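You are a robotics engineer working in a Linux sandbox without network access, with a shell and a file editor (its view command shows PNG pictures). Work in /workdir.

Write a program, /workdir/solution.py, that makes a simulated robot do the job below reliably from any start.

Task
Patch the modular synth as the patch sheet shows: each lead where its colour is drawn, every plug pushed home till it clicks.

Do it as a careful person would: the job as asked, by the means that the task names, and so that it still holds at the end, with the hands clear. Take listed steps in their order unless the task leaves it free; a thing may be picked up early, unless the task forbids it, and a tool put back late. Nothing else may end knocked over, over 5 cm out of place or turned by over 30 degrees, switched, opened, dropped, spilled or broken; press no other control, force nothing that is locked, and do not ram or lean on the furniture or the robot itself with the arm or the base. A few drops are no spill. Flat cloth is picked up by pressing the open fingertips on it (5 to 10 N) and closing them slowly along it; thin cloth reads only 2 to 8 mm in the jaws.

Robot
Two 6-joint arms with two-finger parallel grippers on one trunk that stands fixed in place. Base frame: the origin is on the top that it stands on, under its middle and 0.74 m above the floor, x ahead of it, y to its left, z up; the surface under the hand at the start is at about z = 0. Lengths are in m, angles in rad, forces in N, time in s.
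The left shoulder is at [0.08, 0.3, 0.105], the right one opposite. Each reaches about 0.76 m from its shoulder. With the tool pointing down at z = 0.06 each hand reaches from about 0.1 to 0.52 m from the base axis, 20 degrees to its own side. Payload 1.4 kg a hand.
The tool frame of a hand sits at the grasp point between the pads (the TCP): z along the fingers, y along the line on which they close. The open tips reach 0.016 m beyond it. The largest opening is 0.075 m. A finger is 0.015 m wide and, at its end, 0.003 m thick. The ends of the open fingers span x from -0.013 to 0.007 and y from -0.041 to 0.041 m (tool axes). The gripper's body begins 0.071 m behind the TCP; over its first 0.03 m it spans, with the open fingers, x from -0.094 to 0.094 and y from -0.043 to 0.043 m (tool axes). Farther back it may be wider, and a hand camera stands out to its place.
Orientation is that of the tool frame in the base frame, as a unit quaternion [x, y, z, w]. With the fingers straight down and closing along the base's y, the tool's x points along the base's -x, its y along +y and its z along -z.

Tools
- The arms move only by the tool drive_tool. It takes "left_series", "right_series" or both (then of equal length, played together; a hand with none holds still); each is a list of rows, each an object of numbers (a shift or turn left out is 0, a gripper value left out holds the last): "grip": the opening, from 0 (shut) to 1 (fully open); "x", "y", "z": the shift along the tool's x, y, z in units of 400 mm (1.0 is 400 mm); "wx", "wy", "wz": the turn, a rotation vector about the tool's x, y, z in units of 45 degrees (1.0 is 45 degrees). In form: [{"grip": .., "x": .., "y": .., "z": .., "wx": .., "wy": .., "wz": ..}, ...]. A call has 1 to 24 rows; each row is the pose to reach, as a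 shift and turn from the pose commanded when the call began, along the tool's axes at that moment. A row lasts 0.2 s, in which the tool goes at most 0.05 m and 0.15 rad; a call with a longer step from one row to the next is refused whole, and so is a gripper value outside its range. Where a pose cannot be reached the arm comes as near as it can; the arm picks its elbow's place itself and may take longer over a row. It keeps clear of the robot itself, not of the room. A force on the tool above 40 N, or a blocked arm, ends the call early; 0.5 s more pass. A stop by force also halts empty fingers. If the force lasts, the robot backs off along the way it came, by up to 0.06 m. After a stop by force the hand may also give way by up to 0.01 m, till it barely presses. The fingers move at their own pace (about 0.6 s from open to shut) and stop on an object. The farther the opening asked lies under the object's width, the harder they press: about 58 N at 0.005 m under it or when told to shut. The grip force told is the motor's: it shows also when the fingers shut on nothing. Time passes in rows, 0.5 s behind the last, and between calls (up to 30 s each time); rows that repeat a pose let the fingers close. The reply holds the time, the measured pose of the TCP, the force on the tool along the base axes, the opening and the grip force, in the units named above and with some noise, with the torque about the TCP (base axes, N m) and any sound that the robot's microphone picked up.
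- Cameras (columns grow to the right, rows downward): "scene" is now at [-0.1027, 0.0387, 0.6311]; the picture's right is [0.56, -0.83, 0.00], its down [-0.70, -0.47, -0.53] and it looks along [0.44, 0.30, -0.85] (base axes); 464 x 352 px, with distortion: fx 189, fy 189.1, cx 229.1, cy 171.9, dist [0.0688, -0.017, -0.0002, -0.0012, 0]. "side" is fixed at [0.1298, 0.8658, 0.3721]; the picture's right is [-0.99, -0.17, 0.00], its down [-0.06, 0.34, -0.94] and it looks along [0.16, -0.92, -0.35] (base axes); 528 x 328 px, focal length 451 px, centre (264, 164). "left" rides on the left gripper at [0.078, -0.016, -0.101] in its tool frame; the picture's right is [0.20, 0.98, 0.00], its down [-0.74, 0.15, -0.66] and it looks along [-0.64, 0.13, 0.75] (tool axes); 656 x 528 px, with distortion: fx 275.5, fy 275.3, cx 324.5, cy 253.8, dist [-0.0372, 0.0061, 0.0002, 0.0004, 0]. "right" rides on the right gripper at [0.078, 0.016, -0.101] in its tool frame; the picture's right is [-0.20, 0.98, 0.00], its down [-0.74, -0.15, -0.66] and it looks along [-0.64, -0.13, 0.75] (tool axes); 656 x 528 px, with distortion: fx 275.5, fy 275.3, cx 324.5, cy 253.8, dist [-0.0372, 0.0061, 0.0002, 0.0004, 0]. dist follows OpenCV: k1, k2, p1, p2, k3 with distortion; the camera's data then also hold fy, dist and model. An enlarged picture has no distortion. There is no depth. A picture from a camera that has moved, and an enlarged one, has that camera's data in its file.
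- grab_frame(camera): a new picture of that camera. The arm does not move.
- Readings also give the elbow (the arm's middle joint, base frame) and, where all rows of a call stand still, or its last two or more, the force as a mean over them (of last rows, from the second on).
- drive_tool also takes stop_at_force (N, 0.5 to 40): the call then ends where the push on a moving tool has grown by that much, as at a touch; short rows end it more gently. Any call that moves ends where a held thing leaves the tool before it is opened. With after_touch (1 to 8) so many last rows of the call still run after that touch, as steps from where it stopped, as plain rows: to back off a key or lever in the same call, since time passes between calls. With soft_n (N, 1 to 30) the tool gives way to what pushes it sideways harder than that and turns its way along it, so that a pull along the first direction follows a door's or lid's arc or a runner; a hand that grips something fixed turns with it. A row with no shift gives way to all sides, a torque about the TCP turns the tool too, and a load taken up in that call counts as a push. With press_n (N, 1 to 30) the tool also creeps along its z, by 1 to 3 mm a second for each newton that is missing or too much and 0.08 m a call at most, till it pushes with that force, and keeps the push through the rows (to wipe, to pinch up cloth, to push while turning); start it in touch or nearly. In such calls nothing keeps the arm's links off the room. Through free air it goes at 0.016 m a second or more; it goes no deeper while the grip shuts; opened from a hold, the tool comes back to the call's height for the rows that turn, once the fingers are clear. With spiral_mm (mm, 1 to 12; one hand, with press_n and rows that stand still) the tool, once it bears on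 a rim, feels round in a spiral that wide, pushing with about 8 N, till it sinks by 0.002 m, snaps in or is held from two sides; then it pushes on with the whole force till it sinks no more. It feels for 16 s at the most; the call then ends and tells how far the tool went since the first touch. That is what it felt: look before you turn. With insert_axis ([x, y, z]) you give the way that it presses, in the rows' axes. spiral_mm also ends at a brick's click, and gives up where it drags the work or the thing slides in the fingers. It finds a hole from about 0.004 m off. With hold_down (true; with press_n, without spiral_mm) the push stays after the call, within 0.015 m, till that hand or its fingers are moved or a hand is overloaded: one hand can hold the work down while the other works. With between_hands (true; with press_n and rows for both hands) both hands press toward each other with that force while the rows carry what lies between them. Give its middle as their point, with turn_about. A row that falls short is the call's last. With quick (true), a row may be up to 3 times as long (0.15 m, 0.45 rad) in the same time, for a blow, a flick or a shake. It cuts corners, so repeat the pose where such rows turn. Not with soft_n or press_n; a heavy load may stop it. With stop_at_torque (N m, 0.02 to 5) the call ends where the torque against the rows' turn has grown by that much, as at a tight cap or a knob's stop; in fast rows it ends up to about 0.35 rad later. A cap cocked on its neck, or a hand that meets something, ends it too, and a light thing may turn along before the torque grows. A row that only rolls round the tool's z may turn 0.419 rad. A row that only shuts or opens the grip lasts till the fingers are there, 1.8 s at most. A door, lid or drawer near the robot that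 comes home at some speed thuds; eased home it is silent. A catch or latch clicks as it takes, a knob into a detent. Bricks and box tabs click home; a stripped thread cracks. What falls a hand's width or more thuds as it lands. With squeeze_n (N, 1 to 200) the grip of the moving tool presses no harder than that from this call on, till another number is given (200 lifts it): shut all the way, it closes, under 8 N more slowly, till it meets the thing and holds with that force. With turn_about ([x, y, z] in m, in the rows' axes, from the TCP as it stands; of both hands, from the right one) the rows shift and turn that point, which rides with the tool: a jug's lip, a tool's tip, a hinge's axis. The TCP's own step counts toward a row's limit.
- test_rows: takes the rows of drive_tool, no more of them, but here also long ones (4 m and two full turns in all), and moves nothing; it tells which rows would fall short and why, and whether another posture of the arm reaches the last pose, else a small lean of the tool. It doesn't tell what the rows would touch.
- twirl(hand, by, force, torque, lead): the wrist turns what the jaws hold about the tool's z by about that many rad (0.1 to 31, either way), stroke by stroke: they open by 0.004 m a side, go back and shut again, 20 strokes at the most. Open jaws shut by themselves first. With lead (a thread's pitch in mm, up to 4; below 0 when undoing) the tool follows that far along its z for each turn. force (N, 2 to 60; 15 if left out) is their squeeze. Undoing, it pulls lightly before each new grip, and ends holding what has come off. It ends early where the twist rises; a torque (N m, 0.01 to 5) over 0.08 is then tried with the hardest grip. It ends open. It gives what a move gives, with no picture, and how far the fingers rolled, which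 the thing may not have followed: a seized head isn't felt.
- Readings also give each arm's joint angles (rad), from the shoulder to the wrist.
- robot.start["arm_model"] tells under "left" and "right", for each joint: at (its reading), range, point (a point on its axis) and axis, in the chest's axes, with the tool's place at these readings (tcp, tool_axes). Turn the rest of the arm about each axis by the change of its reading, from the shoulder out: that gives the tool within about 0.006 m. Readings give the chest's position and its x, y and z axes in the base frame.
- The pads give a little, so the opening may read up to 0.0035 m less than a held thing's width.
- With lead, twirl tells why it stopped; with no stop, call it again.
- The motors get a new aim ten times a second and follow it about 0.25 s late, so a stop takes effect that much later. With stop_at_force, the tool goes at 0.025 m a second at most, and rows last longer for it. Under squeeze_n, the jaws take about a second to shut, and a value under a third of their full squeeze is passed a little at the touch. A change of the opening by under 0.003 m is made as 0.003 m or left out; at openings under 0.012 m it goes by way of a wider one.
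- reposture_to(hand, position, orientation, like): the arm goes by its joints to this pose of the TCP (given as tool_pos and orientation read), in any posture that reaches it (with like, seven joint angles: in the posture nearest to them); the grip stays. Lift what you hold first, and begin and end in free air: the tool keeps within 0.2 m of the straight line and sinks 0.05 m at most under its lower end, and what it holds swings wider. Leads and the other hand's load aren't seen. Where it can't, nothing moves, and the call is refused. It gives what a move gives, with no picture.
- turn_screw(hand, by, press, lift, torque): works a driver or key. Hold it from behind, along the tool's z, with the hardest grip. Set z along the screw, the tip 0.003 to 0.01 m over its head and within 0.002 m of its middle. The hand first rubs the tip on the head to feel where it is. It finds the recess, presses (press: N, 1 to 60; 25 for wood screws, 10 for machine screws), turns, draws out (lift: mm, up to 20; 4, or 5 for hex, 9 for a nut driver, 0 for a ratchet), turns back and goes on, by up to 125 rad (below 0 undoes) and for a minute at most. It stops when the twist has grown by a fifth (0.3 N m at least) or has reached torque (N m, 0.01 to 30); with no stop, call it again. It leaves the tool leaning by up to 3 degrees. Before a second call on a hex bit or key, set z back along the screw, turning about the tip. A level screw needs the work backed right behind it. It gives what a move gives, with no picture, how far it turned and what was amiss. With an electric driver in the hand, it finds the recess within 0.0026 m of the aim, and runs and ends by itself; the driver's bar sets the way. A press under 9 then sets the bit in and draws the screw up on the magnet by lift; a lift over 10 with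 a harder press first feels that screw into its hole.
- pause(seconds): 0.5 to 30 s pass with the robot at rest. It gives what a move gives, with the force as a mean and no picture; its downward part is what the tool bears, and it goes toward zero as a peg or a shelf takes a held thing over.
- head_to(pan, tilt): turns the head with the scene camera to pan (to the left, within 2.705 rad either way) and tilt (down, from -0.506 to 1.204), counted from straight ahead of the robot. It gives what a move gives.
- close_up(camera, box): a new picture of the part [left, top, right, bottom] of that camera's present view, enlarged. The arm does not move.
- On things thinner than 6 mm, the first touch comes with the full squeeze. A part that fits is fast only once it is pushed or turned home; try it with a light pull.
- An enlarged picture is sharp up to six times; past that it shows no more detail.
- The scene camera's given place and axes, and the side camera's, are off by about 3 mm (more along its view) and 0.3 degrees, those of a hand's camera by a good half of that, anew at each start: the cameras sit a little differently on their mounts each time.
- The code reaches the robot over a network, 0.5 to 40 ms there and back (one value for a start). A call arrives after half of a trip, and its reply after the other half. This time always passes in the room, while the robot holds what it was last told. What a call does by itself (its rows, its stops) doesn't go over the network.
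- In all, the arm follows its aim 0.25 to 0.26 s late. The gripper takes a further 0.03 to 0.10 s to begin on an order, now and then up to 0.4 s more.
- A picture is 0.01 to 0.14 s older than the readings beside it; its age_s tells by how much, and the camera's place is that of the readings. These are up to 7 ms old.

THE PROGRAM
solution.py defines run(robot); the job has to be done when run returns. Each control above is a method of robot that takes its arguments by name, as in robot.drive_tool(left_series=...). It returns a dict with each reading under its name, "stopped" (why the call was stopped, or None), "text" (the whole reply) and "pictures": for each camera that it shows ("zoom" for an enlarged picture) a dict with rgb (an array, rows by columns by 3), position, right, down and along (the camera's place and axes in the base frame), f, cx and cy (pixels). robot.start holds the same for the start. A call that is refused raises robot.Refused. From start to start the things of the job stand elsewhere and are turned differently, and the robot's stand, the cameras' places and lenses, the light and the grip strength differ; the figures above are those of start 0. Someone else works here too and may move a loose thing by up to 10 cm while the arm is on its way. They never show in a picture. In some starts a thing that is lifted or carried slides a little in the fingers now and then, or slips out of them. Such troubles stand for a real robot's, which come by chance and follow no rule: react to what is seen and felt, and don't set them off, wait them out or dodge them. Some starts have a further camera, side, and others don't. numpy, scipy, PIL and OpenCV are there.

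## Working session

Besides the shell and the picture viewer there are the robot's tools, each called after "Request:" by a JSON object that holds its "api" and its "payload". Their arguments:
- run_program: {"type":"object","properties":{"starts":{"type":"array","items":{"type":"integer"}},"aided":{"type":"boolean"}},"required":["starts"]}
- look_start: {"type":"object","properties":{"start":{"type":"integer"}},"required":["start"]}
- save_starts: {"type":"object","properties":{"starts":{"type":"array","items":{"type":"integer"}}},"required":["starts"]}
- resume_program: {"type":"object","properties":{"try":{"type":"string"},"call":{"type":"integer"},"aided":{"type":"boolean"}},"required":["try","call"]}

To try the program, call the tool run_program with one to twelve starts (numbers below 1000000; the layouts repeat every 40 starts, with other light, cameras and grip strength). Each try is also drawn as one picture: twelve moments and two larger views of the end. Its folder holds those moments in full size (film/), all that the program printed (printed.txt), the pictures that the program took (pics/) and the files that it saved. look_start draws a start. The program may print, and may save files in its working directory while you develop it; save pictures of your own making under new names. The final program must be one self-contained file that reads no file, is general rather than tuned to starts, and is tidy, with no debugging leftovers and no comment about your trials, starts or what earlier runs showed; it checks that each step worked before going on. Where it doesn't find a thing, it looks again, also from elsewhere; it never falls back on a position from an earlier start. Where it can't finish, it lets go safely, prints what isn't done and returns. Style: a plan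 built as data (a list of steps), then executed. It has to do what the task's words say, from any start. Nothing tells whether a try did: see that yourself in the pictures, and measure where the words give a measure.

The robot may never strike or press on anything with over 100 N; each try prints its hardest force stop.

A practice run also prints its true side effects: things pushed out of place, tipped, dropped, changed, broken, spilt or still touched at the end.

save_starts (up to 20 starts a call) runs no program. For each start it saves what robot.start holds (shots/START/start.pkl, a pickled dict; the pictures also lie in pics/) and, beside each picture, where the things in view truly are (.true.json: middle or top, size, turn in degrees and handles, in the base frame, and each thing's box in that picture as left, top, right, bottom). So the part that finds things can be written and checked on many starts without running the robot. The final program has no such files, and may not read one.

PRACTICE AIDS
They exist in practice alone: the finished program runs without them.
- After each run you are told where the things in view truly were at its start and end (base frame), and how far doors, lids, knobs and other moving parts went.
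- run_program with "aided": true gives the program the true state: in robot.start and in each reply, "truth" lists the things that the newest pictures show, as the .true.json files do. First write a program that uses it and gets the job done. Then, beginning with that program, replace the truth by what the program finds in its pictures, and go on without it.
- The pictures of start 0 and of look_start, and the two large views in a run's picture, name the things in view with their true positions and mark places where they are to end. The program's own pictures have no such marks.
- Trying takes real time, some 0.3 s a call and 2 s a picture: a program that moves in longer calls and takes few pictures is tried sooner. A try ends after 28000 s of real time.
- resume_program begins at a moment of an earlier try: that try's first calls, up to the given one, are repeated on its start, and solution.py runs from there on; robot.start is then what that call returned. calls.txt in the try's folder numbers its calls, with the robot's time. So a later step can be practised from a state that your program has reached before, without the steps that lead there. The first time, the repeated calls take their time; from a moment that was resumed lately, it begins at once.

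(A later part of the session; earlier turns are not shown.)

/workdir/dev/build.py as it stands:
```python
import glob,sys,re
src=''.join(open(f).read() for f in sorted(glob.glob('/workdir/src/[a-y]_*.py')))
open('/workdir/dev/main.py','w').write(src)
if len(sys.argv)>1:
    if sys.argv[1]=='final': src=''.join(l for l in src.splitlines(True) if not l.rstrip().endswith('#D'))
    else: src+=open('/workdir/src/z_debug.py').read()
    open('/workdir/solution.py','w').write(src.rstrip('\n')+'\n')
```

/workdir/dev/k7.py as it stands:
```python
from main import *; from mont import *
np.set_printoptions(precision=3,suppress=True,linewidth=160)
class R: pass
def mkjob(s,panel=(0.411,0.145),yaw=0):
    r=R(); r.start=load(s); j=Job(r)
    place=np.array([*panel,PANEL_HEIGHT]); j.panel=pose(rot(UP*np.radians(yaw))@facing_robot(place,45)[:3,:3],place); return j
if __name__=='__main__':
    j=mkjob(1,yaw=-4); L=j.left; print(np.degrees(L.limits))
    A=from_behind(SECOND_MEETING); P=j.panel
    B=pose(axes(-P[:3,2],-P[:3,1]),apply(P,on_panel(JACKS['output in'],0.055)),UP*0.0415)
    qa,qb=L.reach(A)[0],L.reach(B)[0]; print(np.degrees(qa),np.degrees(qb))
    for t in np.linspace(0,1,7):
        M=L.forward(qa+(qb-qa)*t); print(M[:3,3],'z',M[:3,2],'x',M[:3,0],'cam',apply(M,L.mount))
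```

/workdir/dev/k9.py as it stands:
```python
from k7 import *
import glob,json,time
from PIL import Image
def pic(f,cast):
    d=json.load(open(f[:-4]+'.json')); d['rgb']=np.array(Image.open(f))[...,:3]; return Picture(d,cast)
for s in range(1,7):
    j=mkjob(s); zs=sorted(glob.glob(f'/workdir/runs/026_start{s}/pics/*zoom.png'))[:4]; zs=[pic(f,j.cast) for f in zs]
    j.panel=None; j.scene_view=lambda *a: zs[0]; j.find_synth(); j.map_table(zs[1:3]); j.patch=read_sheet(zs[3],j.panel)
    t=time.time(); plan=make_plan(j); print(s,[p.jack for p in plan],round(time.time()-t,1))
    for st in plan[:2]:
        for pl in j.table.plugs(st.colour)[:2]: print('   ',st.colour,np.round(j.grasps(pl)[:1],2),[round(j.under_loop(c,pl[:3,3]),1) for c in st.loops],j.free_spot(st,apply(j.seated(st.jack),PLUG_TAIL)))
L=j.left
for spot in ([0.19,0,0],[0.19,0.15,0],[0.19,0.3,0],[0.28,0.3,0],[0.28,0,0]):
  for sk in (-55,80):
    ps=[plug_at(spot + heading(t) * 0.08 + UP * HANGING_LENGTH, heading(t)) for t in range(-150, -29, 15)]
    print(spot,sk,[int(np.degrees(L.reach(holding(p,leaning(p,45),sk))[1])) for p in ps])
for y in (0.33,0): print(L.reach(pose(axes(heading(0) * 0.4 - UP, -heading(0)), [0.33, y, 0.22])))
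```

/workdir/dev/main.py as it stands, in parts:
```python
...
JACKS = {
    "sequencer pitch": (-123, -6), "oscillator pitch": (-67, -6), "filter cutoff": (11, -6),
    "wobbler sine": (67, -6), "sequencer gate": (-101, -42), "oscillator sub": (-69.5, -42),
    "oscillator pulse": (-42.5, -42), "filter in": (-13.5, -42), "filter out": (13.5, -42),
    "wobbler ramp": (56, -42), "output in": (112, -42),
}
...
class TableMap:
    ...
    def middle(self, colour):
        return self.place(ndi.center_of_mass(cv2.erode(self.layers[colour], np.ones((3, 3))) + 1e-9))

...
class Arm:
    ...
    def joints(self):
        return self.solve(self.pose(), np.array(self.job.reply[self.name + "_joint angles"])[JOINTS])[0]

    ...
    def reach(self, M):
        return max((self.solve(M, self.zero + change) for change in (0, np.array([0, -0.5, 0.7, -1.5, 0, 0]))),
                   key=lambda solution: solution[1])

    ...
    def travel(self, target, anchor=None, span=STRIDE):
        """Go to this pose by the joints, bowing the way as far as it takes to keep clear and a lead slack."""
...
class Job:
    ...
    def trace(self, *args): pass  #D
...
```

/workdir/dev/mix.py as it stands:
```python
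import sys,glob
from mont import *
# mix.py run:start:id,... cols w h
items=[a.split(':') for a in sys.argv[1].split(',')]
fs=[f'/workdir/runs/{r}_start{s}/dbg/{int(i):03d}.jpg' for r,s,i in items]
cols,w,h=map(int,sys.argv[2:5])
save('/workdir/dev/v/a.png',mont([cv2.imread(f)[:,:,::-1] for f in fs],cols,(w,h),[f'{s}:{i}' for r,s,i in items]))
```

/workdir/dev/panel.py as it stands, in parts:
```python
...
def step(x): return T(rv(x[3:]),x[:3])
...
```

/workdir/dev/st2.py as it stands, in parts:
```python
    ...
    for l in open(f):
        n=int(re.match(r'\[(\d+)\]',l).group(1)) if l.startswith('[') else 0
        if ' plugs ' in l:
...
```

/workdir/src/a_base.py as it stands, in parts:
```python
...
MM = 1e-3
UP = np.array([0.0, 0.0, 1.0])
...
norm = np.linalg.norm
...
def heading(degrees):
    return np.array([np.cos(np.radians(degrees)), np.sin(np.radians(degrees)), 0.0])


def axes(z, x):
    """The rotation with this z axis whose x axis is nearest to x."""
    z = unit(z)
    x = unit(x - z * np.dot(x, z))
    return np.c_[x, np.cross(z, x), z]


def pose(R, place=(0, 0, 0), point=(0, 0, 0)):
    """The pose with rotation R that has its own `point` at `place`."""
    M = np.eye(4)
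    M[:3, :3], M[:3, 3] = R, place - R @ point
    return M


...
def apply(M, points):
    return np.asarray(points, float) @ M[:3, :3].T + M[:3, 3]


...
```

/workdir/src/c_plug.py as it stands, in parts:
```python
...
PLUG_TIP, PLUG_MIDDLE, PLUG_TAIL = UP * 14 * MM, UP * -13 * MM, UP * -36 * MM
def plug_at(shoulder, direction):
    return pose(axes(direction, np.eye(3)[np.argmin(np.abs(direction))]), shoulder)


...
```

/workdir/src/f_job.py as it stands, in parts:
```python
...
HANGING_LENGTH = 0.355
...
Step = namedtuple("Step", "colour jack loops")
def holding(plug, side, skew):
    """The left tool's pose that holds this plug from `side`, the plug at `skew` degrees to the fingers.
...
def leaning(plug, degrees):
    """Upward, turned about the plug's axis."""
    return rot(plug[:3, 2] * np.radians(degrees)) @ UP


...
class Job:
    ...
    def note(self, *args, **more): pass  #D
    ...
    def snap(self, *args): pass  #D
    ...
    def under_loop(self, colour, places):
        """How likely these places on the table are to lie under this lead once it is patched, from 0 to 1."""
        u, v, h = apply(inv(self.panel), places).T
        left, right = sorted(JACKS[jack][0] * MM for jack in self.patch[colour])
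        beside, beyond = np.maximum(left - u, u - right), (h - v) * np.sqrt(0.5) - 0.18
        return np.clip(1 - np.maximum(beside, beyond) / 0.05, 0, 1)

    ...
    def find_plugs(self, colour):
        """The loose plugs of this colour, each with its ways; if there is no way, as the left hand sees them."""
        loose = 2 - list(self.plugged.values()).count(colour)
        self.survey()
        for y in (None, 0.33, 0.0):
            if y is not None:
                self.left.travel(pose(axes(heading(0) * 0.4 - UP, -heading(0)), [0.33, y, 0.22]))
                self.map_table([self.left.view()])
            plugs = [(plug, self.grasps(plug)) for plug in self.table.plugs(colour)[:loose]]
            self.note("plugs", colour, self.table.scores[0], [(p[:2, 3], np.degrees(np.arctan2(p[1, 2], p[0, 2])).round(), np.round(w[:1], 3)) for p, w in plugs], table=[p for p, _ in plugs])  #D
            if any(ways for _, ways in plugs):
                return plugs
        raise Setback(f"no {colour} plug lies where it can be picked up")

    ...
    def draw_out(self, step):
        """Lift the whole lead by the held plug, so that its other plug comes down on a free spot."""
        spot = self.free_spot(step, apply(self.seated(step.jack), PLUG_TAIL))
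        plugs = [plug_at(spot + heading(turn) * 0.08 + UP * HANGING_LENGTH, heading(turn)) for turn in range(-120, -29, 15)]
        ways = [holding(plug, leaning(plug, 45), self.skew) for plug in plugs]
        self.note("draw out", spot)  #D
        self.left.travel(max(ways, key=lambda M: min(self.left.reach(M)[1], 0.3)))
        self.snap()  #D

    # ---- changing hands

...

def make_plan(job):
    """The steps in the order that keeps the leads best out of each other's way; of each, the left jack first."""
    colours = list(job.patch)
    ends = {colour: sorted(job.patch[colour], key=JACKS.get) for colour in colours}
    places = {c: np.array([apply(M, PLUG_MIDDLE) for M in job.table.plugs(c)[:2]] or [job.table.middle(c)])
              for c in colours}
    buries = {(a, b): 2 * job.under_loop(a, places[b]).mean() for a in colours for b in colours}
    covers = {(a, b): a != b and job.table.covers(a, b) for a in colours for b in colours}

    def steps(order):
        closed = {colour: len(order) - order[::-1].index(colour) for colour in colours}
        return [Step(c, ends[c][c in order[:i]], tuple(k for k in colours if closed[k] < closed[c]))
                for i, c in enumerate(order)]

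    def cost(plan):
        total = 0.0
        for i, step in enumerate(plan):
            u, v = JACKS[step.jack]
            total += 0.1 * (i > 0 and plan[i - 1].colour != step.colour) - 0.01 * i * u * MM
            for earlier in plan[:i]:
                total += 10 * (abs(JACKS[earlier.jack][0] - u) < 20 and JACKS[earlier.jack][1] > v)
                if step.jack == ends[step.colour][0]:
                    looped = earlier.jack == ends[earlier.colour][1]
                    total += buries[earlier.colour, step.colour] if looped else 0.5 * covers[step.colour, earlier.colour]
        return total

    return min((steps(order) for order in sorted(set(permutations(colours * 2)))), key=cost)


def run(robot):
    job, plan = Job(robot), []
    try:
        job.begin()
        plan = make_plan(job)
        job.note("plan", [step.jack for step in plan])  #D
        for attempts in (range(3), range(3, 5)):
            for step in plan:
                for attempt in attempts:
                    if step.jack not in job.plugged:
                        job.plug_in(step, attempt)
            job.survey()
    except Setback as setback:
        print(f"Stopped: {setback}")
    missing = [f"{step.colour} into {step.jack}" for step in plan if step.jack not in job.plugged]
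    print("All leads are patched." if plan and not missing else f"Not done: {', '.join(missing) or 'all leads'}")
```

```bash
cd /workdir/src; cat > ../dev/ed.py <<'E'
def sub(f,a,b):
    f='/workdir/src/'+f; s=open(f).read(); assert s.count(a)==1,(f,s.count(a),a); open(f,'w').write(s.replace(a,b))
def cut(f,a,b,new):
    f='/workdir/src/'+f; s=open(f).read(); i=s.index(a); j=s.index(b,i); open(f,'w').write(s[:i]+new+s[j:])
E
cd ../dev; python3 - <<'E'
from ed import *
f='f_job.py'
sub(f,"total += 0.1 * (i > 0 and plan[i - 1].colour != step.colour) - 0.01 * i * u * MM","total += i * (0.05 if step.jack == ends[step.colour][1] else -0.05) - 0.01 * i * u * MM")
sub(f,'''        for y in (None, 0.33, 0.0):
            if y is not None:
                self.left.travel(pose(axes(heading(0) * 0.4 - UP, -heading(0)), [0.33, y, 0.22]))
''','''        for lookout in (None, [0.28, 0.33, 0.15], [0.28, 0.06, 0.15]):
            if lookout:
                self.left.travel(pose(axes(-UP, -heading(0)), lookout))
''')
cut(f,'        plugs = [plug_at(spot + heading(turn) * 0.08','        self.snap()  #D\n\n    # ---- changing','''        plugs = [plug_at(spot + heading(turn) * 0.08 + UP * HANGING_LENGTH, heading(turn)) for turn in range(0, 360, 20)]
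        now = self.left.joints()

        def merit(M):
            q, margin = self.left.reach(M)
            return 20 * min(margin, 0.2) - norm(q - now)

        self.note("draw out", spot)  #D
        self.left.travel(max((holding(plug, leaning(plug, lean), self.skew)
                              for plug in plugs for lean in (-80, -50, 50, 80)), key=merit))
''')
E
python3 build.py dev; python3 - <<'E'
s=open('/workdir/dev/k9.py').read()
s=s[:s.index('    for st in plan[:2]')]+'''L=j.left
for spot in ([0.19,0,0],[0.19,0.15,0],[0.19,0.3,0],[0.28,0.3,0],[0.28,0,0]):
  for sk in (-55,80):
    ps=[(t,l,plug_at(spot + heading(t) * 0.08 + UP * HANGING_LENGTH, heading(t))) for t in range(0,360,20) for l in (-80,-50,50,80)]
    r=[(int(np.degrees(L.reach(holding(p,leaning(p,l),sk))[1])),t,l) for t,l,p in ps]
    print(spot,sk,sum(a[0]>11 for a in r),sorted(r)[::-1][:5])
for p in ([0.28, 0.33, 0.15], [0.28, 0.06, 0.15]): print(L.reach(pose(axes(-UP, -heading(0)), p)))
'''
open('/workdir/dev/k9.py','w').write(s)
E
python3 k9.py
```

```text
1 ['oscillator pulse', 'filter in', 'filter out', 'filter cutoff', 'wobbler sine', 'output in', 'sequencer pitch', 'oscillator pitch'] 2.3
2 ['oscillator pulse', 'filter out', 'filter in', 'output in', 'sequencer pitch', 'oscillator pitch', 'filter cutoff', 'wobbler sine'] 2.2
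3 ['sequencer pitch', 'filter out', 'oscillator pitch', 'oscillator pulse', 'filter in', 'filter cutoff', 'wobbler sine', 'output in'] 2.0
4 ['oscillator pulse', 'filter out', 'filter cutoff', 'filter in', 'wobbler sine', 'output in', 'sequencer pitch', 'oscillator pitch'] 2.2
5 ['sequencer pitch', 'filter out', 'oscillator pitch', 'oscillator pulse', 'filter in', 'filter cutoff', 'wobbler sine', 'output in'] 2.3
6 ['oscillator pulse', 'filter out', 'filter in', 'filter cutoff', 'wobbler sine', 'output in', 'sequencer pitch', 'oscillator pitch'] 2.0
[0.19, 0, 0] -55 20 [(40, 340, -80), (38, 240, 80), (36, 260, 80), (35, 0, -80), (34, 240, 50)]
[0.19, 0, 0] 80 12 [(35, 40, -80), (32, 180, 80), (29, 200, 80), (27, 20, -80), (24, 20, -50)]
[0.19, 0.15, 0] -55 12 [(30, 20, -80), (29, 240, 80), (27, 260, 80), (25, 0, -80), (23, 220, 80)]
[0.19, 0.15, 0] 80 2 [(24, 220, 80), (23, 40, -80), (11, 240, 80), (9, 40, -50), (8, 220, 50)]
[0.19, 0.3, 0] -55 4 [(14, 280, 80), (14, 80, -80), (12, 260, 80), (12, 100, -80), (-7, 300, 50)]
[0.19, 0.3, 0] 80 2 [(13, 280, 80), (13, 80, -80), (-35, 320, 80), (-35, 40, -80), (-36, 300, 80)]
[0.28, 0.3, 0] -55 12 [(37, 300, 80), (37, 60, -80), (27, 280, 80), (27, 80, -80), (24, 320, 80)]
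[0.28, 0.3, 0] 80 6 [(31, 260, 80), (31, 100, -80), (23, 280, 80), (22, 80, -80), (13, 280, 50)]
[0.28, 0, 0] -55 19 [(40, 340, -80), (39, 260, 80), (37, 0, -80), (36, 240, 50), (36, 0, -50)]
[0.28, 0, 0] 80 14 [(36, 60, -80), (34, 200, 80), (29, 40, -80), (27, 220, 80), (25, 220, 50)]
(array([-0.114, -0.021,  1.748,  1.415,  1.571, -0.114]), np.float64(0.12094006188507755))
(array([0.737, 0.336, 1.332, 1.474, 1.571, 0.737]), np.float64(0.06231036014478564))
```

```bash
cd /workdir/dev; python3 - <<'E'
from ed import *
f='f_job.py'
cut(f,'def make_plan(job):','def run(robot):','''def make_plan(job):
    """The steps, lead by lead and the left jack first, in the order that buries the fewest plugs under loops.

    A jack right below another one is served before that one, whose cable would hang in its way.
    """
    colours = list(job.patch)
    places = {c: np.array([apply(M, PLUG_MIDDLE) for M in job.table.plugs(c)[:2]] or [job.table.middle(c)])
              for c in colours}
    covers = {(a, b): a != b and job.table.covers(a, b) for a in colours for b in colours}

    def steps(order):
        ends = [(colour, jack) for colour in order for jack in sorted(job.patch[colour], key=JACKS.get)]
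        ranked = []
        for _, jack in ends:
            column = [end for end in ends if abs(JACKS[end[1]][0] - JACKS[jack][0]) < 20]
            ranked += [end for end in sorted(column, key=lambda end: JACKS[end[1]][1])
                       if JACKS[end[1]][1] <= JACKS[jack][1] and end not in ranked]
        return [Step(colour, jack, order[:order.index(colour)]) for colour, jack in ranked]

    def cost(order):
        sequence = [step.colour for step in steps(order)]
        total = 0.2 * sum(a != b for a, b in zip(sequence, sequence[1:]))
        for a, b in permutations(colours, 2):
            begun = sequence[:sequence.index(b)].count(a)
            total += (begun == 2) * 2 * job.under_loop(a, places[b]).mean()
            total += (begun > 0) * (0.5 * covers[b, a] + 3 * places[b][:, 0].mean())
        return total

    return steps(min(permutations(colours), key=cost))


''')
sub(f,'[0.28, 0.06, 0.15]','[0.28, 0.1, 0.13]')
E
python3 build.py dev; sed -i '/^L=j.left/,$d' k9.py; python3 k9.py
```

```text
1 ['filter out', 'filter cutoff', 'wobbler sine', 'sequencer pitch', 'oscillator pitch', 'oscillator pulse', 'filter in', 'output in'] 2.2
2 ['filter out', 'filter cutoff', 'wobbler sine', 'sequencer pitch', 'oscillator pitch', 'oscillator pulse', 'filter in', 'output in'] 2.1
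3 ['filter out', 'filter cutoff', 'wobbler sine', 'sequencer pitch', 'oscillator pitch', 'oscillator pulse', 'filter in', 'output in'] 1.8
4 ['filter out', 'filter cutoff', 'wobbler sine', 'sequencer pitch', 'oscillator pitch', 'oscillator pulse', 'filter in', 'output in'] 2.0
5 ['filter out', 'filter cutoff', 'wobbler sine', 'oscillator pulse', 'filter in', 'output in', 'sequencer pitch', 'oscillator pitch'] 2.1
6 ['filter out', 'filter cutoff', 'wobbler sine', 'sequencer pitch', 'oscillator pitch', 'oscillator pulse', 'filter in', 'output in'] 1.9
```

```bash
cd /workdir/dev; python3 - <<'E'
from ed import *
sub('f_job.py',"total = 0.2 * sum(a != b for a, b in zip(sequence, sequence[1:]))","total = 0.4 * sum(i - sequence.index(colour) for i, colour in enumerate(sequence))")
E
python3 build.py dev; python3 k9.py
```

```text
1 ['oscillator pulse', 'filter in', 'filter out', 'filter cutoff', 'wobbler sine', 'output in', 'sequencer pitch', 'oscillator pitch'] 2.0
2 ['oscillator pulse', 'filter in', 'filter out', 'output in', 'filter cutoff', 'wobbler sine', 'sequencer pitch', 'oscillator pitch'] 2.0
3 ['filter out', 'filter cutoff', 'wobbler sine', 'output in', 'sequencer pitch', 'oscillator pitch', 'oscillator pulse', 'filter in'] 1.8
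4 ['filter out', 'filter cutoff', 'wobbler sine', 'output in', 'sequencer pitch', 'oscillator pitch', 'oscillator pulse', 'filter in'] 1.9
5 ['filter out', 'filter cutoff', 'wobbler sine', 'oscillator pulse', 'filter in', 'output in', 'sequencer pitch', 'oscillator pitch'] 2.1
6 ['filter out', 'filter cutoff', 'wobbler sine', 'oscillator pulse', 'filter in', 'output in', 'sequencer pitch', 'oscillator pitch'] 1.7
```

Request:
{"api": "run_program", "payload": {"starts": [1,2,4,5]}}

```text
start 1: the program ran to its end; ended at 1323 s after 1192 calls; force stops 1, the hardest at 40 N; side effects: none; picture: runs/027_start1/film.png
truly, at the start (base frame, m): yellow synth lead middle [0.227, 0.384, 0.003]; yellow patch plug middle [0.218, 0.278, 0.006], turned 167.0 degrees; yellow patch plug middle [0.256, 0.282, 0.006], turned 47.0 degrees; red synth lead middle [0.25, -0.011, 0.025]; red patch plug middle [0.205, 0.061, 0.006], turned 13.0 degrees; red patch plug middle [0.243, 0.065, 0.006], turned 10.0 degrees; blue synth lead middle [0.29, 0.039, 0.003]; blue patch plug middle [0.295, 0.144, 0.006], turned 166.0 degrees; blue patch plug middle [0.332, 0.136, 0.006], turned 166.0 degrees; green synth lead middle [0.311, 0.364, 0.003]; green patch plug middle [0.292, 0.261, 0.006], turned 84.0 degrees; green patch plug middle [0.33, 0.261, 0.006], turned 167.0 degrees; sequencer knob middle [0.454, 0.274, 0.103], turned to 135.0 degrees (shut 0.0, open 270.0); oscillator knob middle [0.45, 0.218, 0.103], turned to 0.0 degrees (shut 0.0, open 270.0); black piano key middle [0.448, -0.27, 0.014], turned -89.0 degrees; black piano key middle [0.443, -0.229, 0.014], turned -90.0 degrees
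truly, at the end (base frame, m): yellow synth lead middle [0.27, 0.108, 0.017]; yellow patch plug middle [0.289, 0.025, 0.006], turned 65.0 degrees; yellow patch plug middle [0.181, 0.1, 0.006], turned 157.0 degrees; red synth lead middle [0.341, 0.211, 0.044]; red patch plug middle [0.392, 0.179, 0.053], turned -140.0 degrees; red patch plug middle [0.394, 0.208, 0.053], turned 125.0 degrees; blue synth lead middle [0.368, 0.13, 0.061]; blue patch plug middle [0.416, 0.153, 0.079], turned -23.0 degrees; blue patch plug middle [0.413, 0.097, 0.079], turned 71.0 degrees; green synth lead middle [0.323, 0.127, 0.055]; green patch plug middle [0.385, 0.054, 0.053], turned -121.0 degrees; green patch plug middle [0.39, 0.152, 0.053], turned -88.0 degrees; white piano key middle [0.309, -0.264, 0.008], turned -91.0 degrees; white piano key middle [0.309, -0.213, 0.008], turned -90.0 degrees; white piano key middle [0.308, -0.162, 0.008], turned -90.0 degrees; white piano key middle [0.306, -0.111, 0.008], turned -90.0 degrees
truly, parts that move: sequencer knob turns from 0 (shut) to 270 (open) degrees: 135 at the start, 135 to 135 on the way, 135 at the end; oscillator knob turns from 0 (shut) to 270 (open) degrees: 0 at the start, 0 to 0 on the way, 0 at the end; filter knob turns from 0 (shut) to 270 (open) degrees: 270 at the start, 270 to 270 on the way, 270 at the end; output knob turns from 0 (shut) to 270 (open) degrees: 0 at the start, 0 to 0 on the way, 0 at the end; wobbler knob turns from 0 (shut) to 270 (open) degrees: 135 at the start, 135 to 135 on the way, 135 at the end
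yellow into sequencer pitch: something holds the left hand back
yellow into sequencer pitch: the left hand's opening reads 0.0 mm: it has no proper hold
yellow into sequencer pitch: the left hand's camera doesn't make out the panel
yellow into oscillator pitch: a pose is out of the left arm's reach
yellow into oscillator pitch: something holds the left hand back
yellow into oscillator pitch: the left hand's opening reads 0.0 mm: it has no proper hold
yellow into sequencer pitch: the left hand's opening reads 4.0 mm: it has no proper hold
yellow into sequencer pitch: the left hand's camera doesn't make out the panel
yellow into oscillator pitch: the right hand's camera doesn't show the yellow plug where it should be
yellow into oscillator pitch: the left hand's camera doesn't show the yellow plug where it should be
Not done: yellow into sequencer pitch, yellow into oscillator pitch

start 2: the program ran to its end; ended at 1432 s after 1269 calls; force stops 0; side effects: none; picture: runs/027_start2/film.png
truly, at the start (base frame, m): yellow synth lead middle [0.244, 0.394, 0.003]; yellow patch plug middle [0.241, 0.288, 0.006], turned 169.0 degrees; yellow patch plug middle [0.279, 0.294, 0.006], turned 50.0 degrees; red synth lead middle [0.231, 0.037, 0.003]; red patch plug middle [0.211, 0.14, 0.006], turned 169.0 degrees; red patch plug middle [0.249, 0.14, 0.006], turned 23.0 degrees; blue synth lead middle [0.373, -0.066, 0.002]; blue patch plug middle [0.411, 0.006, 0.006], turned 40.0 degrees; blue patch plug middle [0.449, 0.003, 0.006], turned 16.0 degrees; green synth lead middle [0.394, 0.375, 0.003]; green patch plug middle [0.322, 0.298, 0.006], turned 107.0 degrees; green patch plug middle [0.353, 0.277, 0.006], turned 144.0 degrees;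 sequencer knob middle [0.458, 0.314, 0.103], turned to 135.0 degrees (shut 0.0, open 270.0); oscillator knob middle [0.458, 0.258, 0.103], turned to 0.0 degrees (shut 0.0, open 270.0); filter knob middle [0.457, 0.202, 0.103], turned to 270.0 degrees (shut 0.0, open 270.0); black piano key middle [0.448, -0.27, 0.014], turned -89.0 degrees
truly, at the end (base frame, m): yellow synth lead middle [0.303, 0.256, 0.039]; yellow patch plug middle [0.23, 0.26, 0.006], turned 173.0 degrees; yellow patch plug middle [0.377, 0.241, 0.079], turned 3.0 degrees; red synth lead middle [0.28, 0.181, 0.076]; red patch plug middle [0.366, 0.182, 0.053], turned 146.0 degrees; red patch plug middle [0.359, 0.21, 0.053], turned 144.0 degrees; blue synth lead middle [0.365, 0.139, 0.058]; blue patch plug middle [0.412, 0.112, 0.079], turned 118.0 degrees; blue patch plug middle [0.397, 0.165, 0.079], turned 111.0 degrees; green synth lead middle [0.326, 0.104, 0.05]; green patch plug middle [0.4, 0.061, 0.053], turned 51.0 degrees; green patch plug middle [0.374, 0.156, 0.053], turned -22.0 degrees; white piano key middle [0.309, -0.264, 0.008], turned -91.0 degrees; white piano key middle [0.309, -0.213, 0.008], turned -90.0 degrees; sequencer knob middle [0.393, 0.292, 0.103], turned to 135.0 degrees (shut 0.0, open 270.0); white piano key middle [0.308, -0.162, 0.008], turned -90.0 degrees
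truly, parts that move: sequencer knob turns from 0 (shut) to 270 (open) degrees: 135 at the start, 135 to 135 on the way, 135 at the end; oscillator knob turns from 0 (shut) to 270 (open) degrees: 0 at the start, 0 to 0 on the way, 0 at the end; filter knob turns from 0 (shut) to 270 (open) degrees: 270 at the start, 270 to 270 on the way, 270 at the end; wobbler knob turns from 0 (shut) to 270 (open) degrees: 135 at the start, 135 to 135 on the way, 135 at the end; output knob turns from 0 (shut) to 270 (open) degrees: 0 at the start, 0 to 0 on the way, 0 at the end
green into filter out: something holds the left hand back
green into filter out: the left hand's opening reads 0.0 mm: it has no proper hold
green into filter out: something holds the left hand back
green into output in: something holds the left hand back
yellow into sequencer pitch: the left hand's camera doesn't make out the panel
yellow into sequencer pitch: the left hand's camera doesn't make out the panel
yellow into sequencer pitch: the left hand's camera doesn't make out the panel
yellow into oscillator pitch: a pose is out of the left arm's reach
yellow into sequencer pitch: the left hand's camera doesn't make out the panel
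yellow into sequencer pitch: the left hand's camera doesn't show the yellow plug where it should be
Not done: yellow into sequencer pitch

start 4: the program ran to its end; ended at 1471 s after 1372 calls; force stops 9, the hardest at 45 N; side effects: none; picture: runs/027_start4/film.png
truly, at the start (base frame, m): yellow synth lead middle [0.174, 0.364, 0.003]; yellow patch plug middle [0.215, 0.267, 0.006], turned -166.0 degrees; yellow patch plug middle [0.247, 0.288, 0.006], turned 75.0 degrees; red synth lead middle [0.175, 0.021, 0.003]; red patch plug middle [0.182, 0.126, 0.006], turned 154.0 degrees; red patch plug middle [0.218, 0.117, 0.006], turned 9.0 degrees; blue synth lead middle [0.335, 0.022, 0.003]; blue patch plug middle [0.29, 0.117, 0.006], turned 28.0 degrees; blue patch plug middle [0.327, 0.127, 0.006], turned 75.0 degrees; green synth lead middle [0.33, 0.311, 0.003]; green patch plug middle [0.278, 0.219, 0.006], turned 65.0 degrees; green patch plug middle [0.314, 0.207, 0.006], turned 148.0 degrees; sequencer knob middle [0.448, 0.259, 0.103], turned to 135.0 degrees (shut 0.0, open 270.0); oscillator knob middle [0.447, 0.204, 0.103], turned to 0.0 degrees (shut 0.0, open 270.0); black piano key middle [0.448, -0.27, 0.014], turned -89.0 degrees; black piano key middle [0.443, -0.229, 0.014], turned -90.0 degrees
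truly, at the end (base frame, m): yellow synth lead middle [0.336, 0.155, 0.034]; yellow patch plug middle [0.326, 0.076, 0.009], turned -72.0 degrees; yellow patch plug middle [0.408, 0.216, 0.079], turned 29.0 degrees; red synth lead middle [0.342, 0.17, 0.048]; red patch plug middle [0.384, 0.162, 0.053], turned -124.0 degrees; red patch plug middle [0.383, 0.191, 0.053], turned 107.0 degrees; blue synth lead middle [0.388, 0.14, 0.06]; blue patch plug middle [0.41, 0.138, 0.079], turned 126.0 degrees; blue patch plug middle [0.306, 0.203, 0.007], turned -136.0 degrees; green synth lead middle [0.328, 0.091, 0.04]; green patch plug middle [0.386, 0.036, 0.053], turned 97.0 degrees; green patch plug middle [0.384, 0.135, 0.053], turned -54.0 degrees; white piano key middle [0.309, -0.264, 0.008], turned -91.0 degrees; white piano key middle [0.309, -0.213, 0.008], turned -90.0 degrees; white piano key middle [0.308, -0.162, 0.008], turned -90.0 degrees; white piano key middle [0.306, -0.111, 0.008], turned -90.0 degrees
truly, parts that move: sequencer knob turns from 0 (shut) to 270 (open) degrees: 135 at the start, 135 to 135 on the way, 135 at the end; oscillator knob turns from 0 (shut) to 270 (open) degrees: 0 at the start, 0 to 0 on the way, 0 at the end; filter knob turns from 0 (shut) to 270 (open) degrees: 270 at the start, 270 to 270 on the way, 270 at the end; wobbler knob turns from 0 (shut) to 270 (open) degrees: 135 at the start, 135 to 135 on the way, 135 at the end; output knob turns from 0 (shut) to 270 (open) degrees: 0 at the start, 0 to 0 on the way, 0 at the end
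blue into wobbler sine: the left hand's opening reads 1.2 mm: it has no proper hold
blue into wobbler sine: no blue plug lies where it can be picked up
blue into wobbler sine: no blue plug lies where it can be picked up
green into output in: the left hand's camera doesn't make out the panel
yellow into sequencer pitch: the left hand's camera doesn't make out the panel
yellow into sequencer pitch: the left hand's camera doesn't make out the panel
yellow into sequencer pitch: the left hand's camera doesn't make out the panel
red into filter in: the plug didn't click
blue into wobbler sine: no blue plug lies where it can be picked up
blue into wobbler sine: no blue plug lies where it can be picked up
yellow into sequencer pitch: a pose is out of the left arm's reach
yellow into sequencer pitch: the left hand's camera doesn't show the yellow plug where it should be
Not done: blue into wobbler sine, yellow into sequencer pitch

start 5: the program ran to its end; ended at 1038 s after 936 calls; force stops 0; side effects: none; picture: runs/027_start5/film.png
truly, at the start (base frame, m): yellow synth lead middle [0.2, 0.385, 0.003]; yellow patch plug middle [0.215, 0.281, 0.006], turned 179.0 degrees; yellow patch plug middle [0.251, 0.293, 0.006], turned 178.0 degrees; red synth lead middle [0.274, -0.004, 0.003]; red patch plug middle [0.221, 0.088, 0.006], turned -172.0 degrees; red patch plug middle [0.257, 0.1, 0.006], turned 43.0 degrees; blue synth lead middle [0.346, -0.034, 0.003]; blue patch plug middle [0.313, 0.066, 0.006], turned 22.0 degrees; blue patch plug middle [0.35, 0.072, 0.006], turned 69.0 degrees; green synth lead middle [0.265, 0.302, 0.002]; green patch plug middle [0.272, 0.195, 0.006], turned 58.0 degrees; green patch plug middle [0.305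, 0.214, 0.006], turned -159.0 degrees; sequencer knob middle [0.444, 0.293, 0.103], turned to 135.0 degrees (shut 0.0, open 270.0); oscillator knob middle [0.448, 0.237, 0.103], turned to 0.0 degrees (shut 0.0, open 270.0); black piano key middle [0.448, -0.27, 0.014], turned -89.0 degrees; filter knob middle [0.451, 0.181, 0.103], turned to 270.0 degrees (shut 0.0, open 270.0)
truly, at the end (base frame, m): yellow synth lead middle [0.229, 0.109, 0.015]; yellow patch plug middle [0.161, 0.202, 0.006], turned 40.0 degrees; yellow patch plug middle [0.173, 0.037, 0.006], turned -161.0 degrees; red synth lead middle [0.303, 0.21, 0.075]; red patch plug middle [0.395, 0.192, 0.053], turned 139.0 degrees; red patch plug middle [0.394, 0.221, 0.053], turned 128.0 degrees; blue synth lead middle [0.369, 0.148, 0.061]; blue patch plug middle [0.422, 0.169, 0.079], turned 120.0 degrees; blue patch plug middle [0.425, 0.113, 0.079], turned -55.0 degrees; green synth lead middle [0.323, 0.134, 0.103]; green patch plug middle [0.402, 0.067, 0.053], turned -81.0 degrees; green patch plug middle [0.397, 0.165, 0.053], turned -59.0 degrees; white piano key middle [0.309, -0.264, 0.008], turned -91.0 degrees; white piano key middle [0.309, -0.213, 0.008], turned -90.0 degrees; white piano key middle [0.308, -0.162, 0.008], turned -90.0 degrees; sequencer knob middle [0.444, 0.293, 0.103], turned to 135.0 degrees (shut 0.0, open 270.0)
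truly, parts that move: sequencer knob turns from 0 (shut) to 270 (open) degrees: 135 at the start, 135 to 135 on the way, 135 at the end; oscillator knob turns from 0 (shut) to 270 (open) degrees: 0 at the start, 0 to 0 on the way, 0 at the end; filter knob turns from 0 (shut) to 270 (open) degrees: 270 at the start, 270 to 270 on the way, 270 at the end; wobbler knob turns from 0 (shut) to 270 (open) degrees: 135 at the start, 135 to 135 on the way, 135 at the end; output knob turns from 0 (shut) to 270 (open) degrees: 0 at the start, 0 to 0 on the way, 0 at the end
yellow into sequencer pitch: the left hand's camera doesn't make out the panel
yellow into sequencer pitch: the left hand's opening reads 0.0 mm: it has no proper hold
yellow into sequencer pitch: a pose is out of the left arm's reach
yellow into oscillator pitch: the left hand's opening reads 0.0 mm: it has no proper hold
yellow into oscillator pitch: something holds the left hand back
yellow into oscillator pitch: the left hand's camera doesn't show the yellow plug where it should be
yellow into sequencer pitch: something holds the left hand back
yellow into sequencer pitch: the left hand's camera doesn't show the yellow plug where it should be
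yellow into oscillator pitch: something holds the left hand back
yellow into oscillator pitch: the left hand's camera doesn't show the yellow plug where it should be
Not done: yellow into sequencer pitch, yellow into oscillator pitch
```

```bash
cd /workdir/dev; cat > tr.py <<'E'
import sys,re
# tr.py run_start from to   (call numbers) | tr.py run_start  (steps and setbacks)
L=open(f'/workdir/runs/{sys.argv[1]}/trace.txt').read().split('\n')
def short(l):
    l=re.sub(r'\s+',' ',l).replace('[ ','[').replace(' ]',']').replace(', ',',').replace('0.','.').replace('Step(colour=','').replace('jack=','').replace("'",'')
    return re.sub(r'^(\[\d+\]) [\d.]+',r'\1',l)[:int(sys.argv[4]) if len(sys.argv)>4 else 150]
for l in L:
    m=re.match(r'\[(\d+)\]',l)
    if not m: continue
    if len(sys.argv)>2:
        if int(sys.argv[2])<=int(m[1])<=int(sys.argv[3]): print(short(l))
    elif re.search('STEP|SETBACK|lost|draw out|UNSEATED|plan',l): print(short(l.split('loops')[0])[:110])
E
for s in 1 2 4 5; do echo == $s; grep -B1 " lost" ../runs/027_start$s/trace.txt | grep -v "^--" | cut -c1-100; done
```

```text
== 1
[709] 789.4  panel 0.21 0.19 [0.433 0.166 0.082] [-0.727  0.027  0.687]
[709] 789.4 <145> lost
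[1074] 1191.6  panel 0.21 0.2 [0.432 0.163 0.081] [-0.73   0.026  0.683]
[1074] 1191.6 <195> lost
== 2
[673] 759.4  panel 0.22 0.24 [0.415 0.183 0.06 ] [-0.625 -0.21   0.752]
[673] 759.4 <126> lost
[754] 859.3  panel 0.22 0.19 [0.412 0.186 0.057] [-0.626 -0.214  0.75 ]
[754] 859.3 <139> lost
[858] 980.2  panel 0.21 0.22 [0.415 0.183 0.061] [-0.625 -0.208  0.752]
[858] 980.2 <156> lost
[1218] 1382.5  panel 0.22 0.2 [0.415 0.186 0.059] [-0.626 -0.218  0.748]
[1218] 1382.5 <219> lost
== 4
[356] 370.3  panel 0.15 0.02 [0.411 0.138 0.085] [-0.734  0.023  0.679]
[356] 370.3 <077> lost
[565] 590.2  panel 0.22 0.19 [0.43  0.151 0.084] [-0.737  0.004  0.675]
[565] 590.2 <124> lost
[657] 697.9  panel 0.04 0.03 [0.449 0.27  0.096] [-0.761 -0.332  0.557]
[657] 697.9 <138> lost
[774] 825.3  panel 0.21 0.19 [0.429 0.15  0.083] [-0.735  0.005  0.678]
[774] 825.3 <158> lost
== 5
[609] 677.3  panel 0.18 0.08 [0.435 0.174 0.05 ] [-0.638 -0.108  0.762]
[609] 677.3 <124> lost
```

```bash
cd /workdir/dev; python3 mix.py 027:1:145,027:2:126,027:4:77,027:4:138,027:5:124,027:4:124 3 520 420
```

```text
(no output)
```

View /workdir/dev/v/a.png

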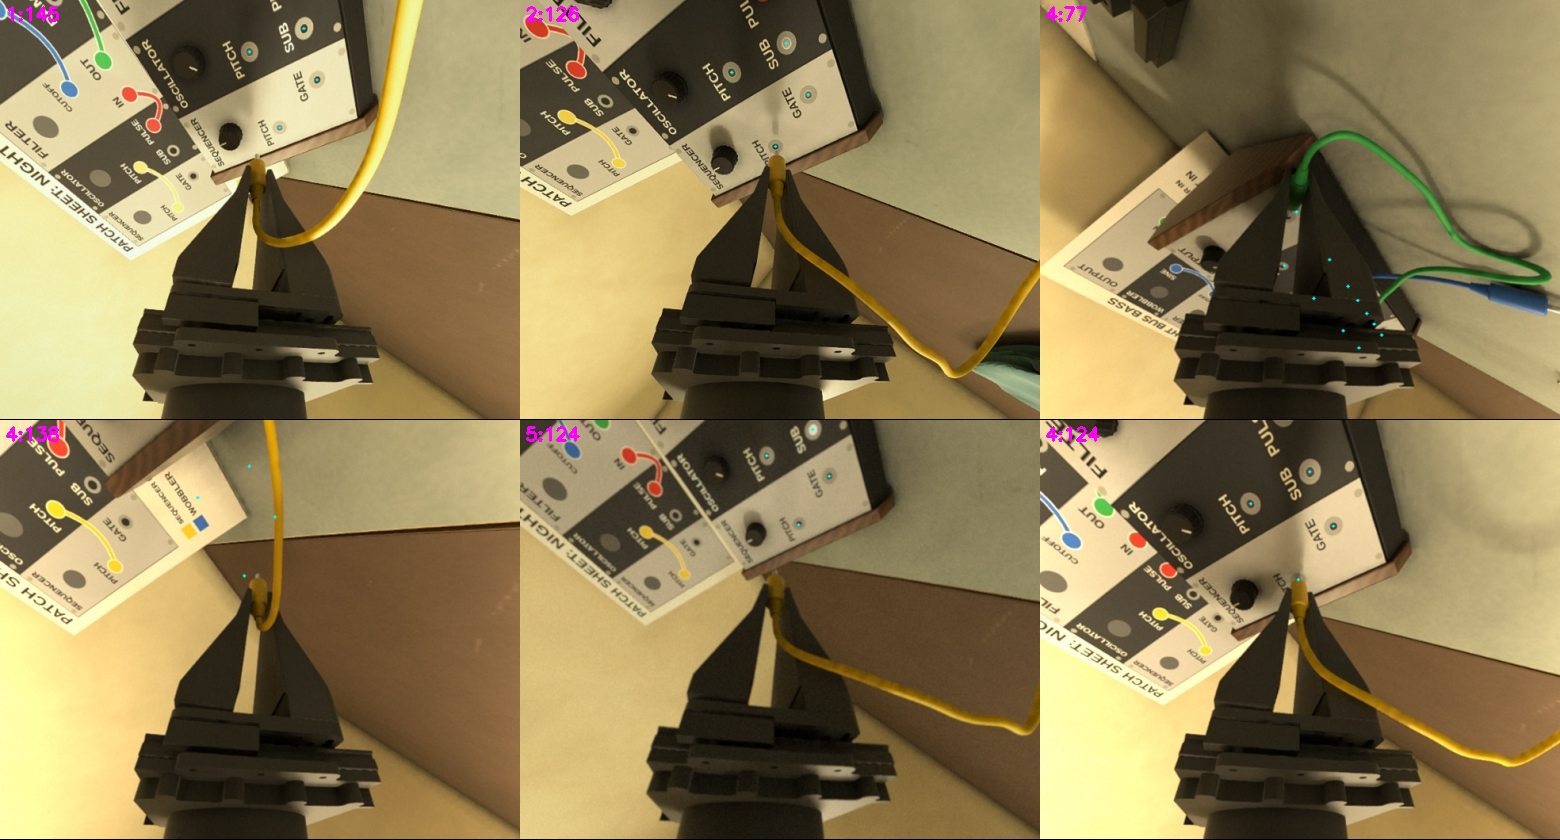

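```bash
cd /workdir/dev; python3 tr.py 027_start1 | tail -28; python3 tr.py 027_start4 345 356; python3 tr.py 027_start2 | head -22
```

```text
[245] STEP blue,filter cutoff,
[269] draw out [.19 .15 .006]
[342] STEP blue,wobbler sine,
[424] STEP green,output in,
[516] STEP yellow,sequencer pitch,
[591] SETBACK yellow sequencer pitch something holds the left hand back
[611] STEP yellow,sequencer pitch,
[621] SETBACK yellow sequencer pitch the left hands opening reads .0 mm: it has no proper hold
[632] STEP yellow,sequencer pitch,
[645] draw out [.265 .285 .006]
[709] <145> lost
[709] SETBACK yellow sequencer pitch the left hands camera doesnt make out the panel
[733] STEP yellow,oscillator pitch,
[761] draw out [.19 .23 .006]
[808] SETBACK yellow oscillator pitch a pose is out of the left arms reach
[855] STEP yellow,oscillator pitch,
[902] SETBACK yellow oscillator pitch something holds the left hand back
[950] STEP yellow,oscillator pitch,
[961] SETBACK yellow oscillator pitch the left hands opening reads .0 mm: it has no proper hold
[985] STEP yellow,sequencer pitch,
[996] SETBACK yellow sequencer pitch the left hands opening reads 4.0 mm: it has no proper hold
[1018] STEP yellow,sequencer pitch,
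[1074] <195> lost
[1074] SETBACK yellow sequencer pitch the left hands camera doesnt make out the panel
[1097] STEP yellow,oscillator pitch,
[1133] SETBACK yellow oscillator pitch the right hands camera doesnt show the yellow plug where it should be
[1161] STEP yellow,oscillator pitch,
[1170] SETBACK yellow oscillator pitch the left hands camera doesnt show the yellow plug where it should be
[347] left [.32 .035 .105] err [-3.2,1.8,-6.8] F [.3,.9,-1.8] w .0104
[348] panel .29 .12 [.422 .143 .084] [-.735 .038 .677]
[348] <073> in hand .65 [-4.8 . 28.1] [.035 -. .999] tip [-7.1 -13.4 42.7]
[349] left [.346 .029 .107] err [3.2,.7,8.5] F [-.8,-.9,1.3] w .0104
[350] panel .35 .12 [.423 .145 .083] [-.732 .035 .68]
[350] <074> in hand .74 [-4.2 .7 28.4] [.035 -. .999] tip [1.5 8.7 26.7]
[351] left [.354 .028 .088] err [-.4,-2.0,-.7] F [-1.4,-.4,1.4] w .0104
[352] panel .33 .12 [.422 .145 .082] [-.733 .034 .679]
[352] <075> in hand .83 [-4.4 .7 28.3] [.035 -. .999] tip [2.3 -.1 7.7]
[353] left [.361 .03 .08] err [-3.9,1.1,1.9] F [-5.3,1.4,6.2] w .0104
[354] panel .31 .09 [.422 .146 .082] [-.732 .034 .68]
[354] <076> in hand .83 [-4.5 .8 28.2] [.035 -. .999] tip [-.4 -1. -2.5]
[355] push 22 stopped in row 10 [-1.2,.6,2.2] 
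[356] panel .15 .02 [.411 .138 .085] [-.734 .023 .679]
[356] <077> lost
[356] SETBACK green output in the left hands camera doesnt make out the panel
[10] plan [oscillator pulse,filter in,filter out,output in,filter cutoff,wobbler sine,sequencer pitch,oscillat
[10] STEP red,oscillator pulse,
[82] STEP red,filter in,
[161] STEP green,filter out,
[184] draw out [.19 .19 .006]
[191] SETBACK green filter out something holds the left hand back
[210] STEP green,filter out,
[221] SETBACK green filter out the left hands opening reads .0 mm: it has no proper hold
[234] STEP green,filter out,
[247] draw out [.19 .175 .006]
[252] SETBACK green filter out something holds the left hand back
[273] STEP green,output in,
[285] draw out [.19 .065 .006]
[290] SETBACK green output in something holds the left hand back
[314] STEP green,output in,
[326] draw out [.19 .055 .006]
[402] STEP blue,filter cutoff,
[432] draw out [.19 .1 .006]
[513] STEP blue,wobbler sine,
[593] STEP yellow,sequencer pitch,
[673] <126> lost
[673] SETBACK yellow sequencer pitch the left hands camera doesnt make out the panel
```

```bash
cd /workdir/dev; cat > st3.py <<'E'
import re,sys,glob,numpy as np
for f in sorted(sum([glob.glob(f'/workdir/runs/{r}*/trace.txt') for r in sys.argv[1:]],[])):
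    print(f.split('/')[-2]); line=''; F=''
    for l in open(f):
        if ' STEP ' in l or 'SETBACK' in l:
            if '|' in line: print(line)
            m=re.search(r"jack='(.*?)'",l); line='  %s %s'%(l.split()[0],m[1][-9:]) if m else ''
        m=re.search(r'roll (\S+)',l)
        if m: line+=' r'+m[1][1:]+' |'; n=0
        m=re.search(r'tip \[(.*?)\]',l)
        if m:
            t=[float(x) for x in m[1].split()]
            line+=(' %.1f,%.1f,%.1f'%tuple(t)) if t[2]<3.5 else '^'
        m=re.search(r' push (\d+) (.*)',l)
        if m: line+=' P'+m[1]+('!' if 'snap' in l else '')
    if '|' in line: print(line)
E
python3 st3.py 027 | cut -c1-330
```

```text
027_start1
  [10] tor pulse r50 |^^^ -0.7,0.5,-4.4 P22! 0.2,0.2,-14.3
  [78] filter in r30 |^^^ -1.2,-3.9,0.1^ -1.3,-2.7,0.3^ -0.1,0.4,-4.2 P22! -0.0,-0.4,-14.0
  [161] ilter out r20 |^^^ -0.1,1.2,-4.8 P22! -0.1,0.8,-15.7
  [245] er cutoff r50 |^^^ -0.1,0.3,-4.1 P22! 0.5,0.2,-14.2
  [342] bler sine r50 |^^^ -0.2,0.4,-3.8 P22! 0.4,-0.2,-14.6
  [424] output in r50 |^^^ -0.0,-2.3,-0.4^ -0.1,0.3,-2.5 P22! 0.2,-0.0,-14.1
  [516] cer pitch r50 |
  [632] cer pitch r50 |
  [1018] cer pitch r50 |^
027_start2
  [10] tor pulse r50 |^^^^ -0.1,0.3,-3.3 P22! 0.8,-0.0,-13.3
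  [82] filter in r30 |^^^^ -0.6,0.8,-4.1 P22! -0.1,0.1,-14.1
  [314] output in r40 |^^^ -1.2,0.9,-2.7 P22! -0.4,-0.4,-14.2
  [402] er cutoff r50 |^^^^ -1.1,0.9,-2.3 P22! -0.1,-0.4,-12.5
  [513] bler sine r50 |^^^ -0.1,0.3,-2.9 P22! 1.1,-0.2,-13.8
  [593] cer pitch r50 |^^
  [698] cer pitch r50 |
  [778] cer pitch r50 |^^
  [956] tor pitch r50 |^^^ -0.2,0.6,-5.1 P22! 1.1,-0.4,-12.8
  [1060] ilter out r40 |^^^ 0.5,3.8,1.3^ 0.9,0.5,-3.8 P22! 0.7,-0.4,-13.6
  [1137] cer pitch r50 |^
027_start4
  [10] ilter out r50 |^^^ -0.4,0.2,-3.9 P22! 0.0,-0.2,-13.9
  [78] er cutoff r50 |^^^ -1.4,-2.5,1.4^^^ 3.5,-0.0,0.6^ -0.8,-2.1,-0.0^^ -0.3,0.3,-3.6 P22! 0.3,-0.2,-14.2
  [284] output in r50 |^^^ -0.4,-1.0,-2.5 P22
  [381] output in r50 |^^^ -0.1,0.5,-2.6 P22! 0.9,0.0,-13.3
  [454] cer pitch r50 |^^^^ 1.1,-1.2,-1.3 P22 1.3,-1.4,-1.8^ 0.8,-3.0,-0.3^^ 0.6,-4.8,-0.1^ -1.0,-4.3,-0.0^ -0.2,-3.1,0.1^^
  [596] cer pitch r50 |^
  [692] cer pitch r50 |^^^^ -0.6,0.4,-4.9 P22!
  [805] tor pitch r50 |^^^ -0.5,0.1,-5.1 P22! -0.1,0.2,-15.1
  [878] tor pulse r30 |^^^^^ 1.7,-2.6,-0.3^ -0.4,0.1,-2.8 P22! 0.3,-0.6,-14.1
  [972] filter in r30 |^^^ 0.1,-4.1,1.1^ 2.1,1.0,0.3^ 1.5,-1.2,0.1^ 1.6,-0.8,-0.1 P22 18.6,-33.7,-26.8^ -3.4,-0.6,-7.7 P22 -3.2,-3.3,-28.4 P34 -3.0,-3.7,-28.2 P40 -2.5,-3.9,-28.0^ -1.9,-0.5,-6.4 P22 -1.4,-3.3,-28.5 P34 -1.0,-4.0,-28.4 P40 -1.1,-4.6,-27.8^^ 0.3,3.2,-5.4 P22 3.4,3.1,-26.4 P34 3.7,3.1,-26.8 P40 3.8,2.8,-26.5^ -2.6,
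  [1153] filter in r30 |^^^ -1.5,3.4,0.1^ -0.1,0.2,-6.2 P22! 0.0,0.0,-14.2
027_start5
  [10] ilter out r50 |^^^ -0.7,0.7,-5.3 P22! -1.2,1.1,-15.4
  [95] er cutoff r50 |^^^ 0.1,-3.5,0.3^ -0.7,0.8,-3.9 P22! 0.2,0.5,-14.1
  [180] bler sine r50 |^^^ 0.1,3.0,-1.8^ -0.5,0.6,-4.1 P22! 0.4,0.5,-14.6
  [272] tor pulse r50 |^^^ -0.6,0.8,-4.1 P22! 0.0,0.5,-14.4
  [356] filter in r30 |^^^^ -0.6,-0.1,-3.3 P22! -0.4,-0.6,-13.6
  [443] output in r50 |^^^^ 1.6,0.7,-0.8 P22 1.7,0.6,-0.7^ -1.2,1.0,-4.0 P22! -1.0,0.7,-14.3
  [534] cer pitch r50 |
```

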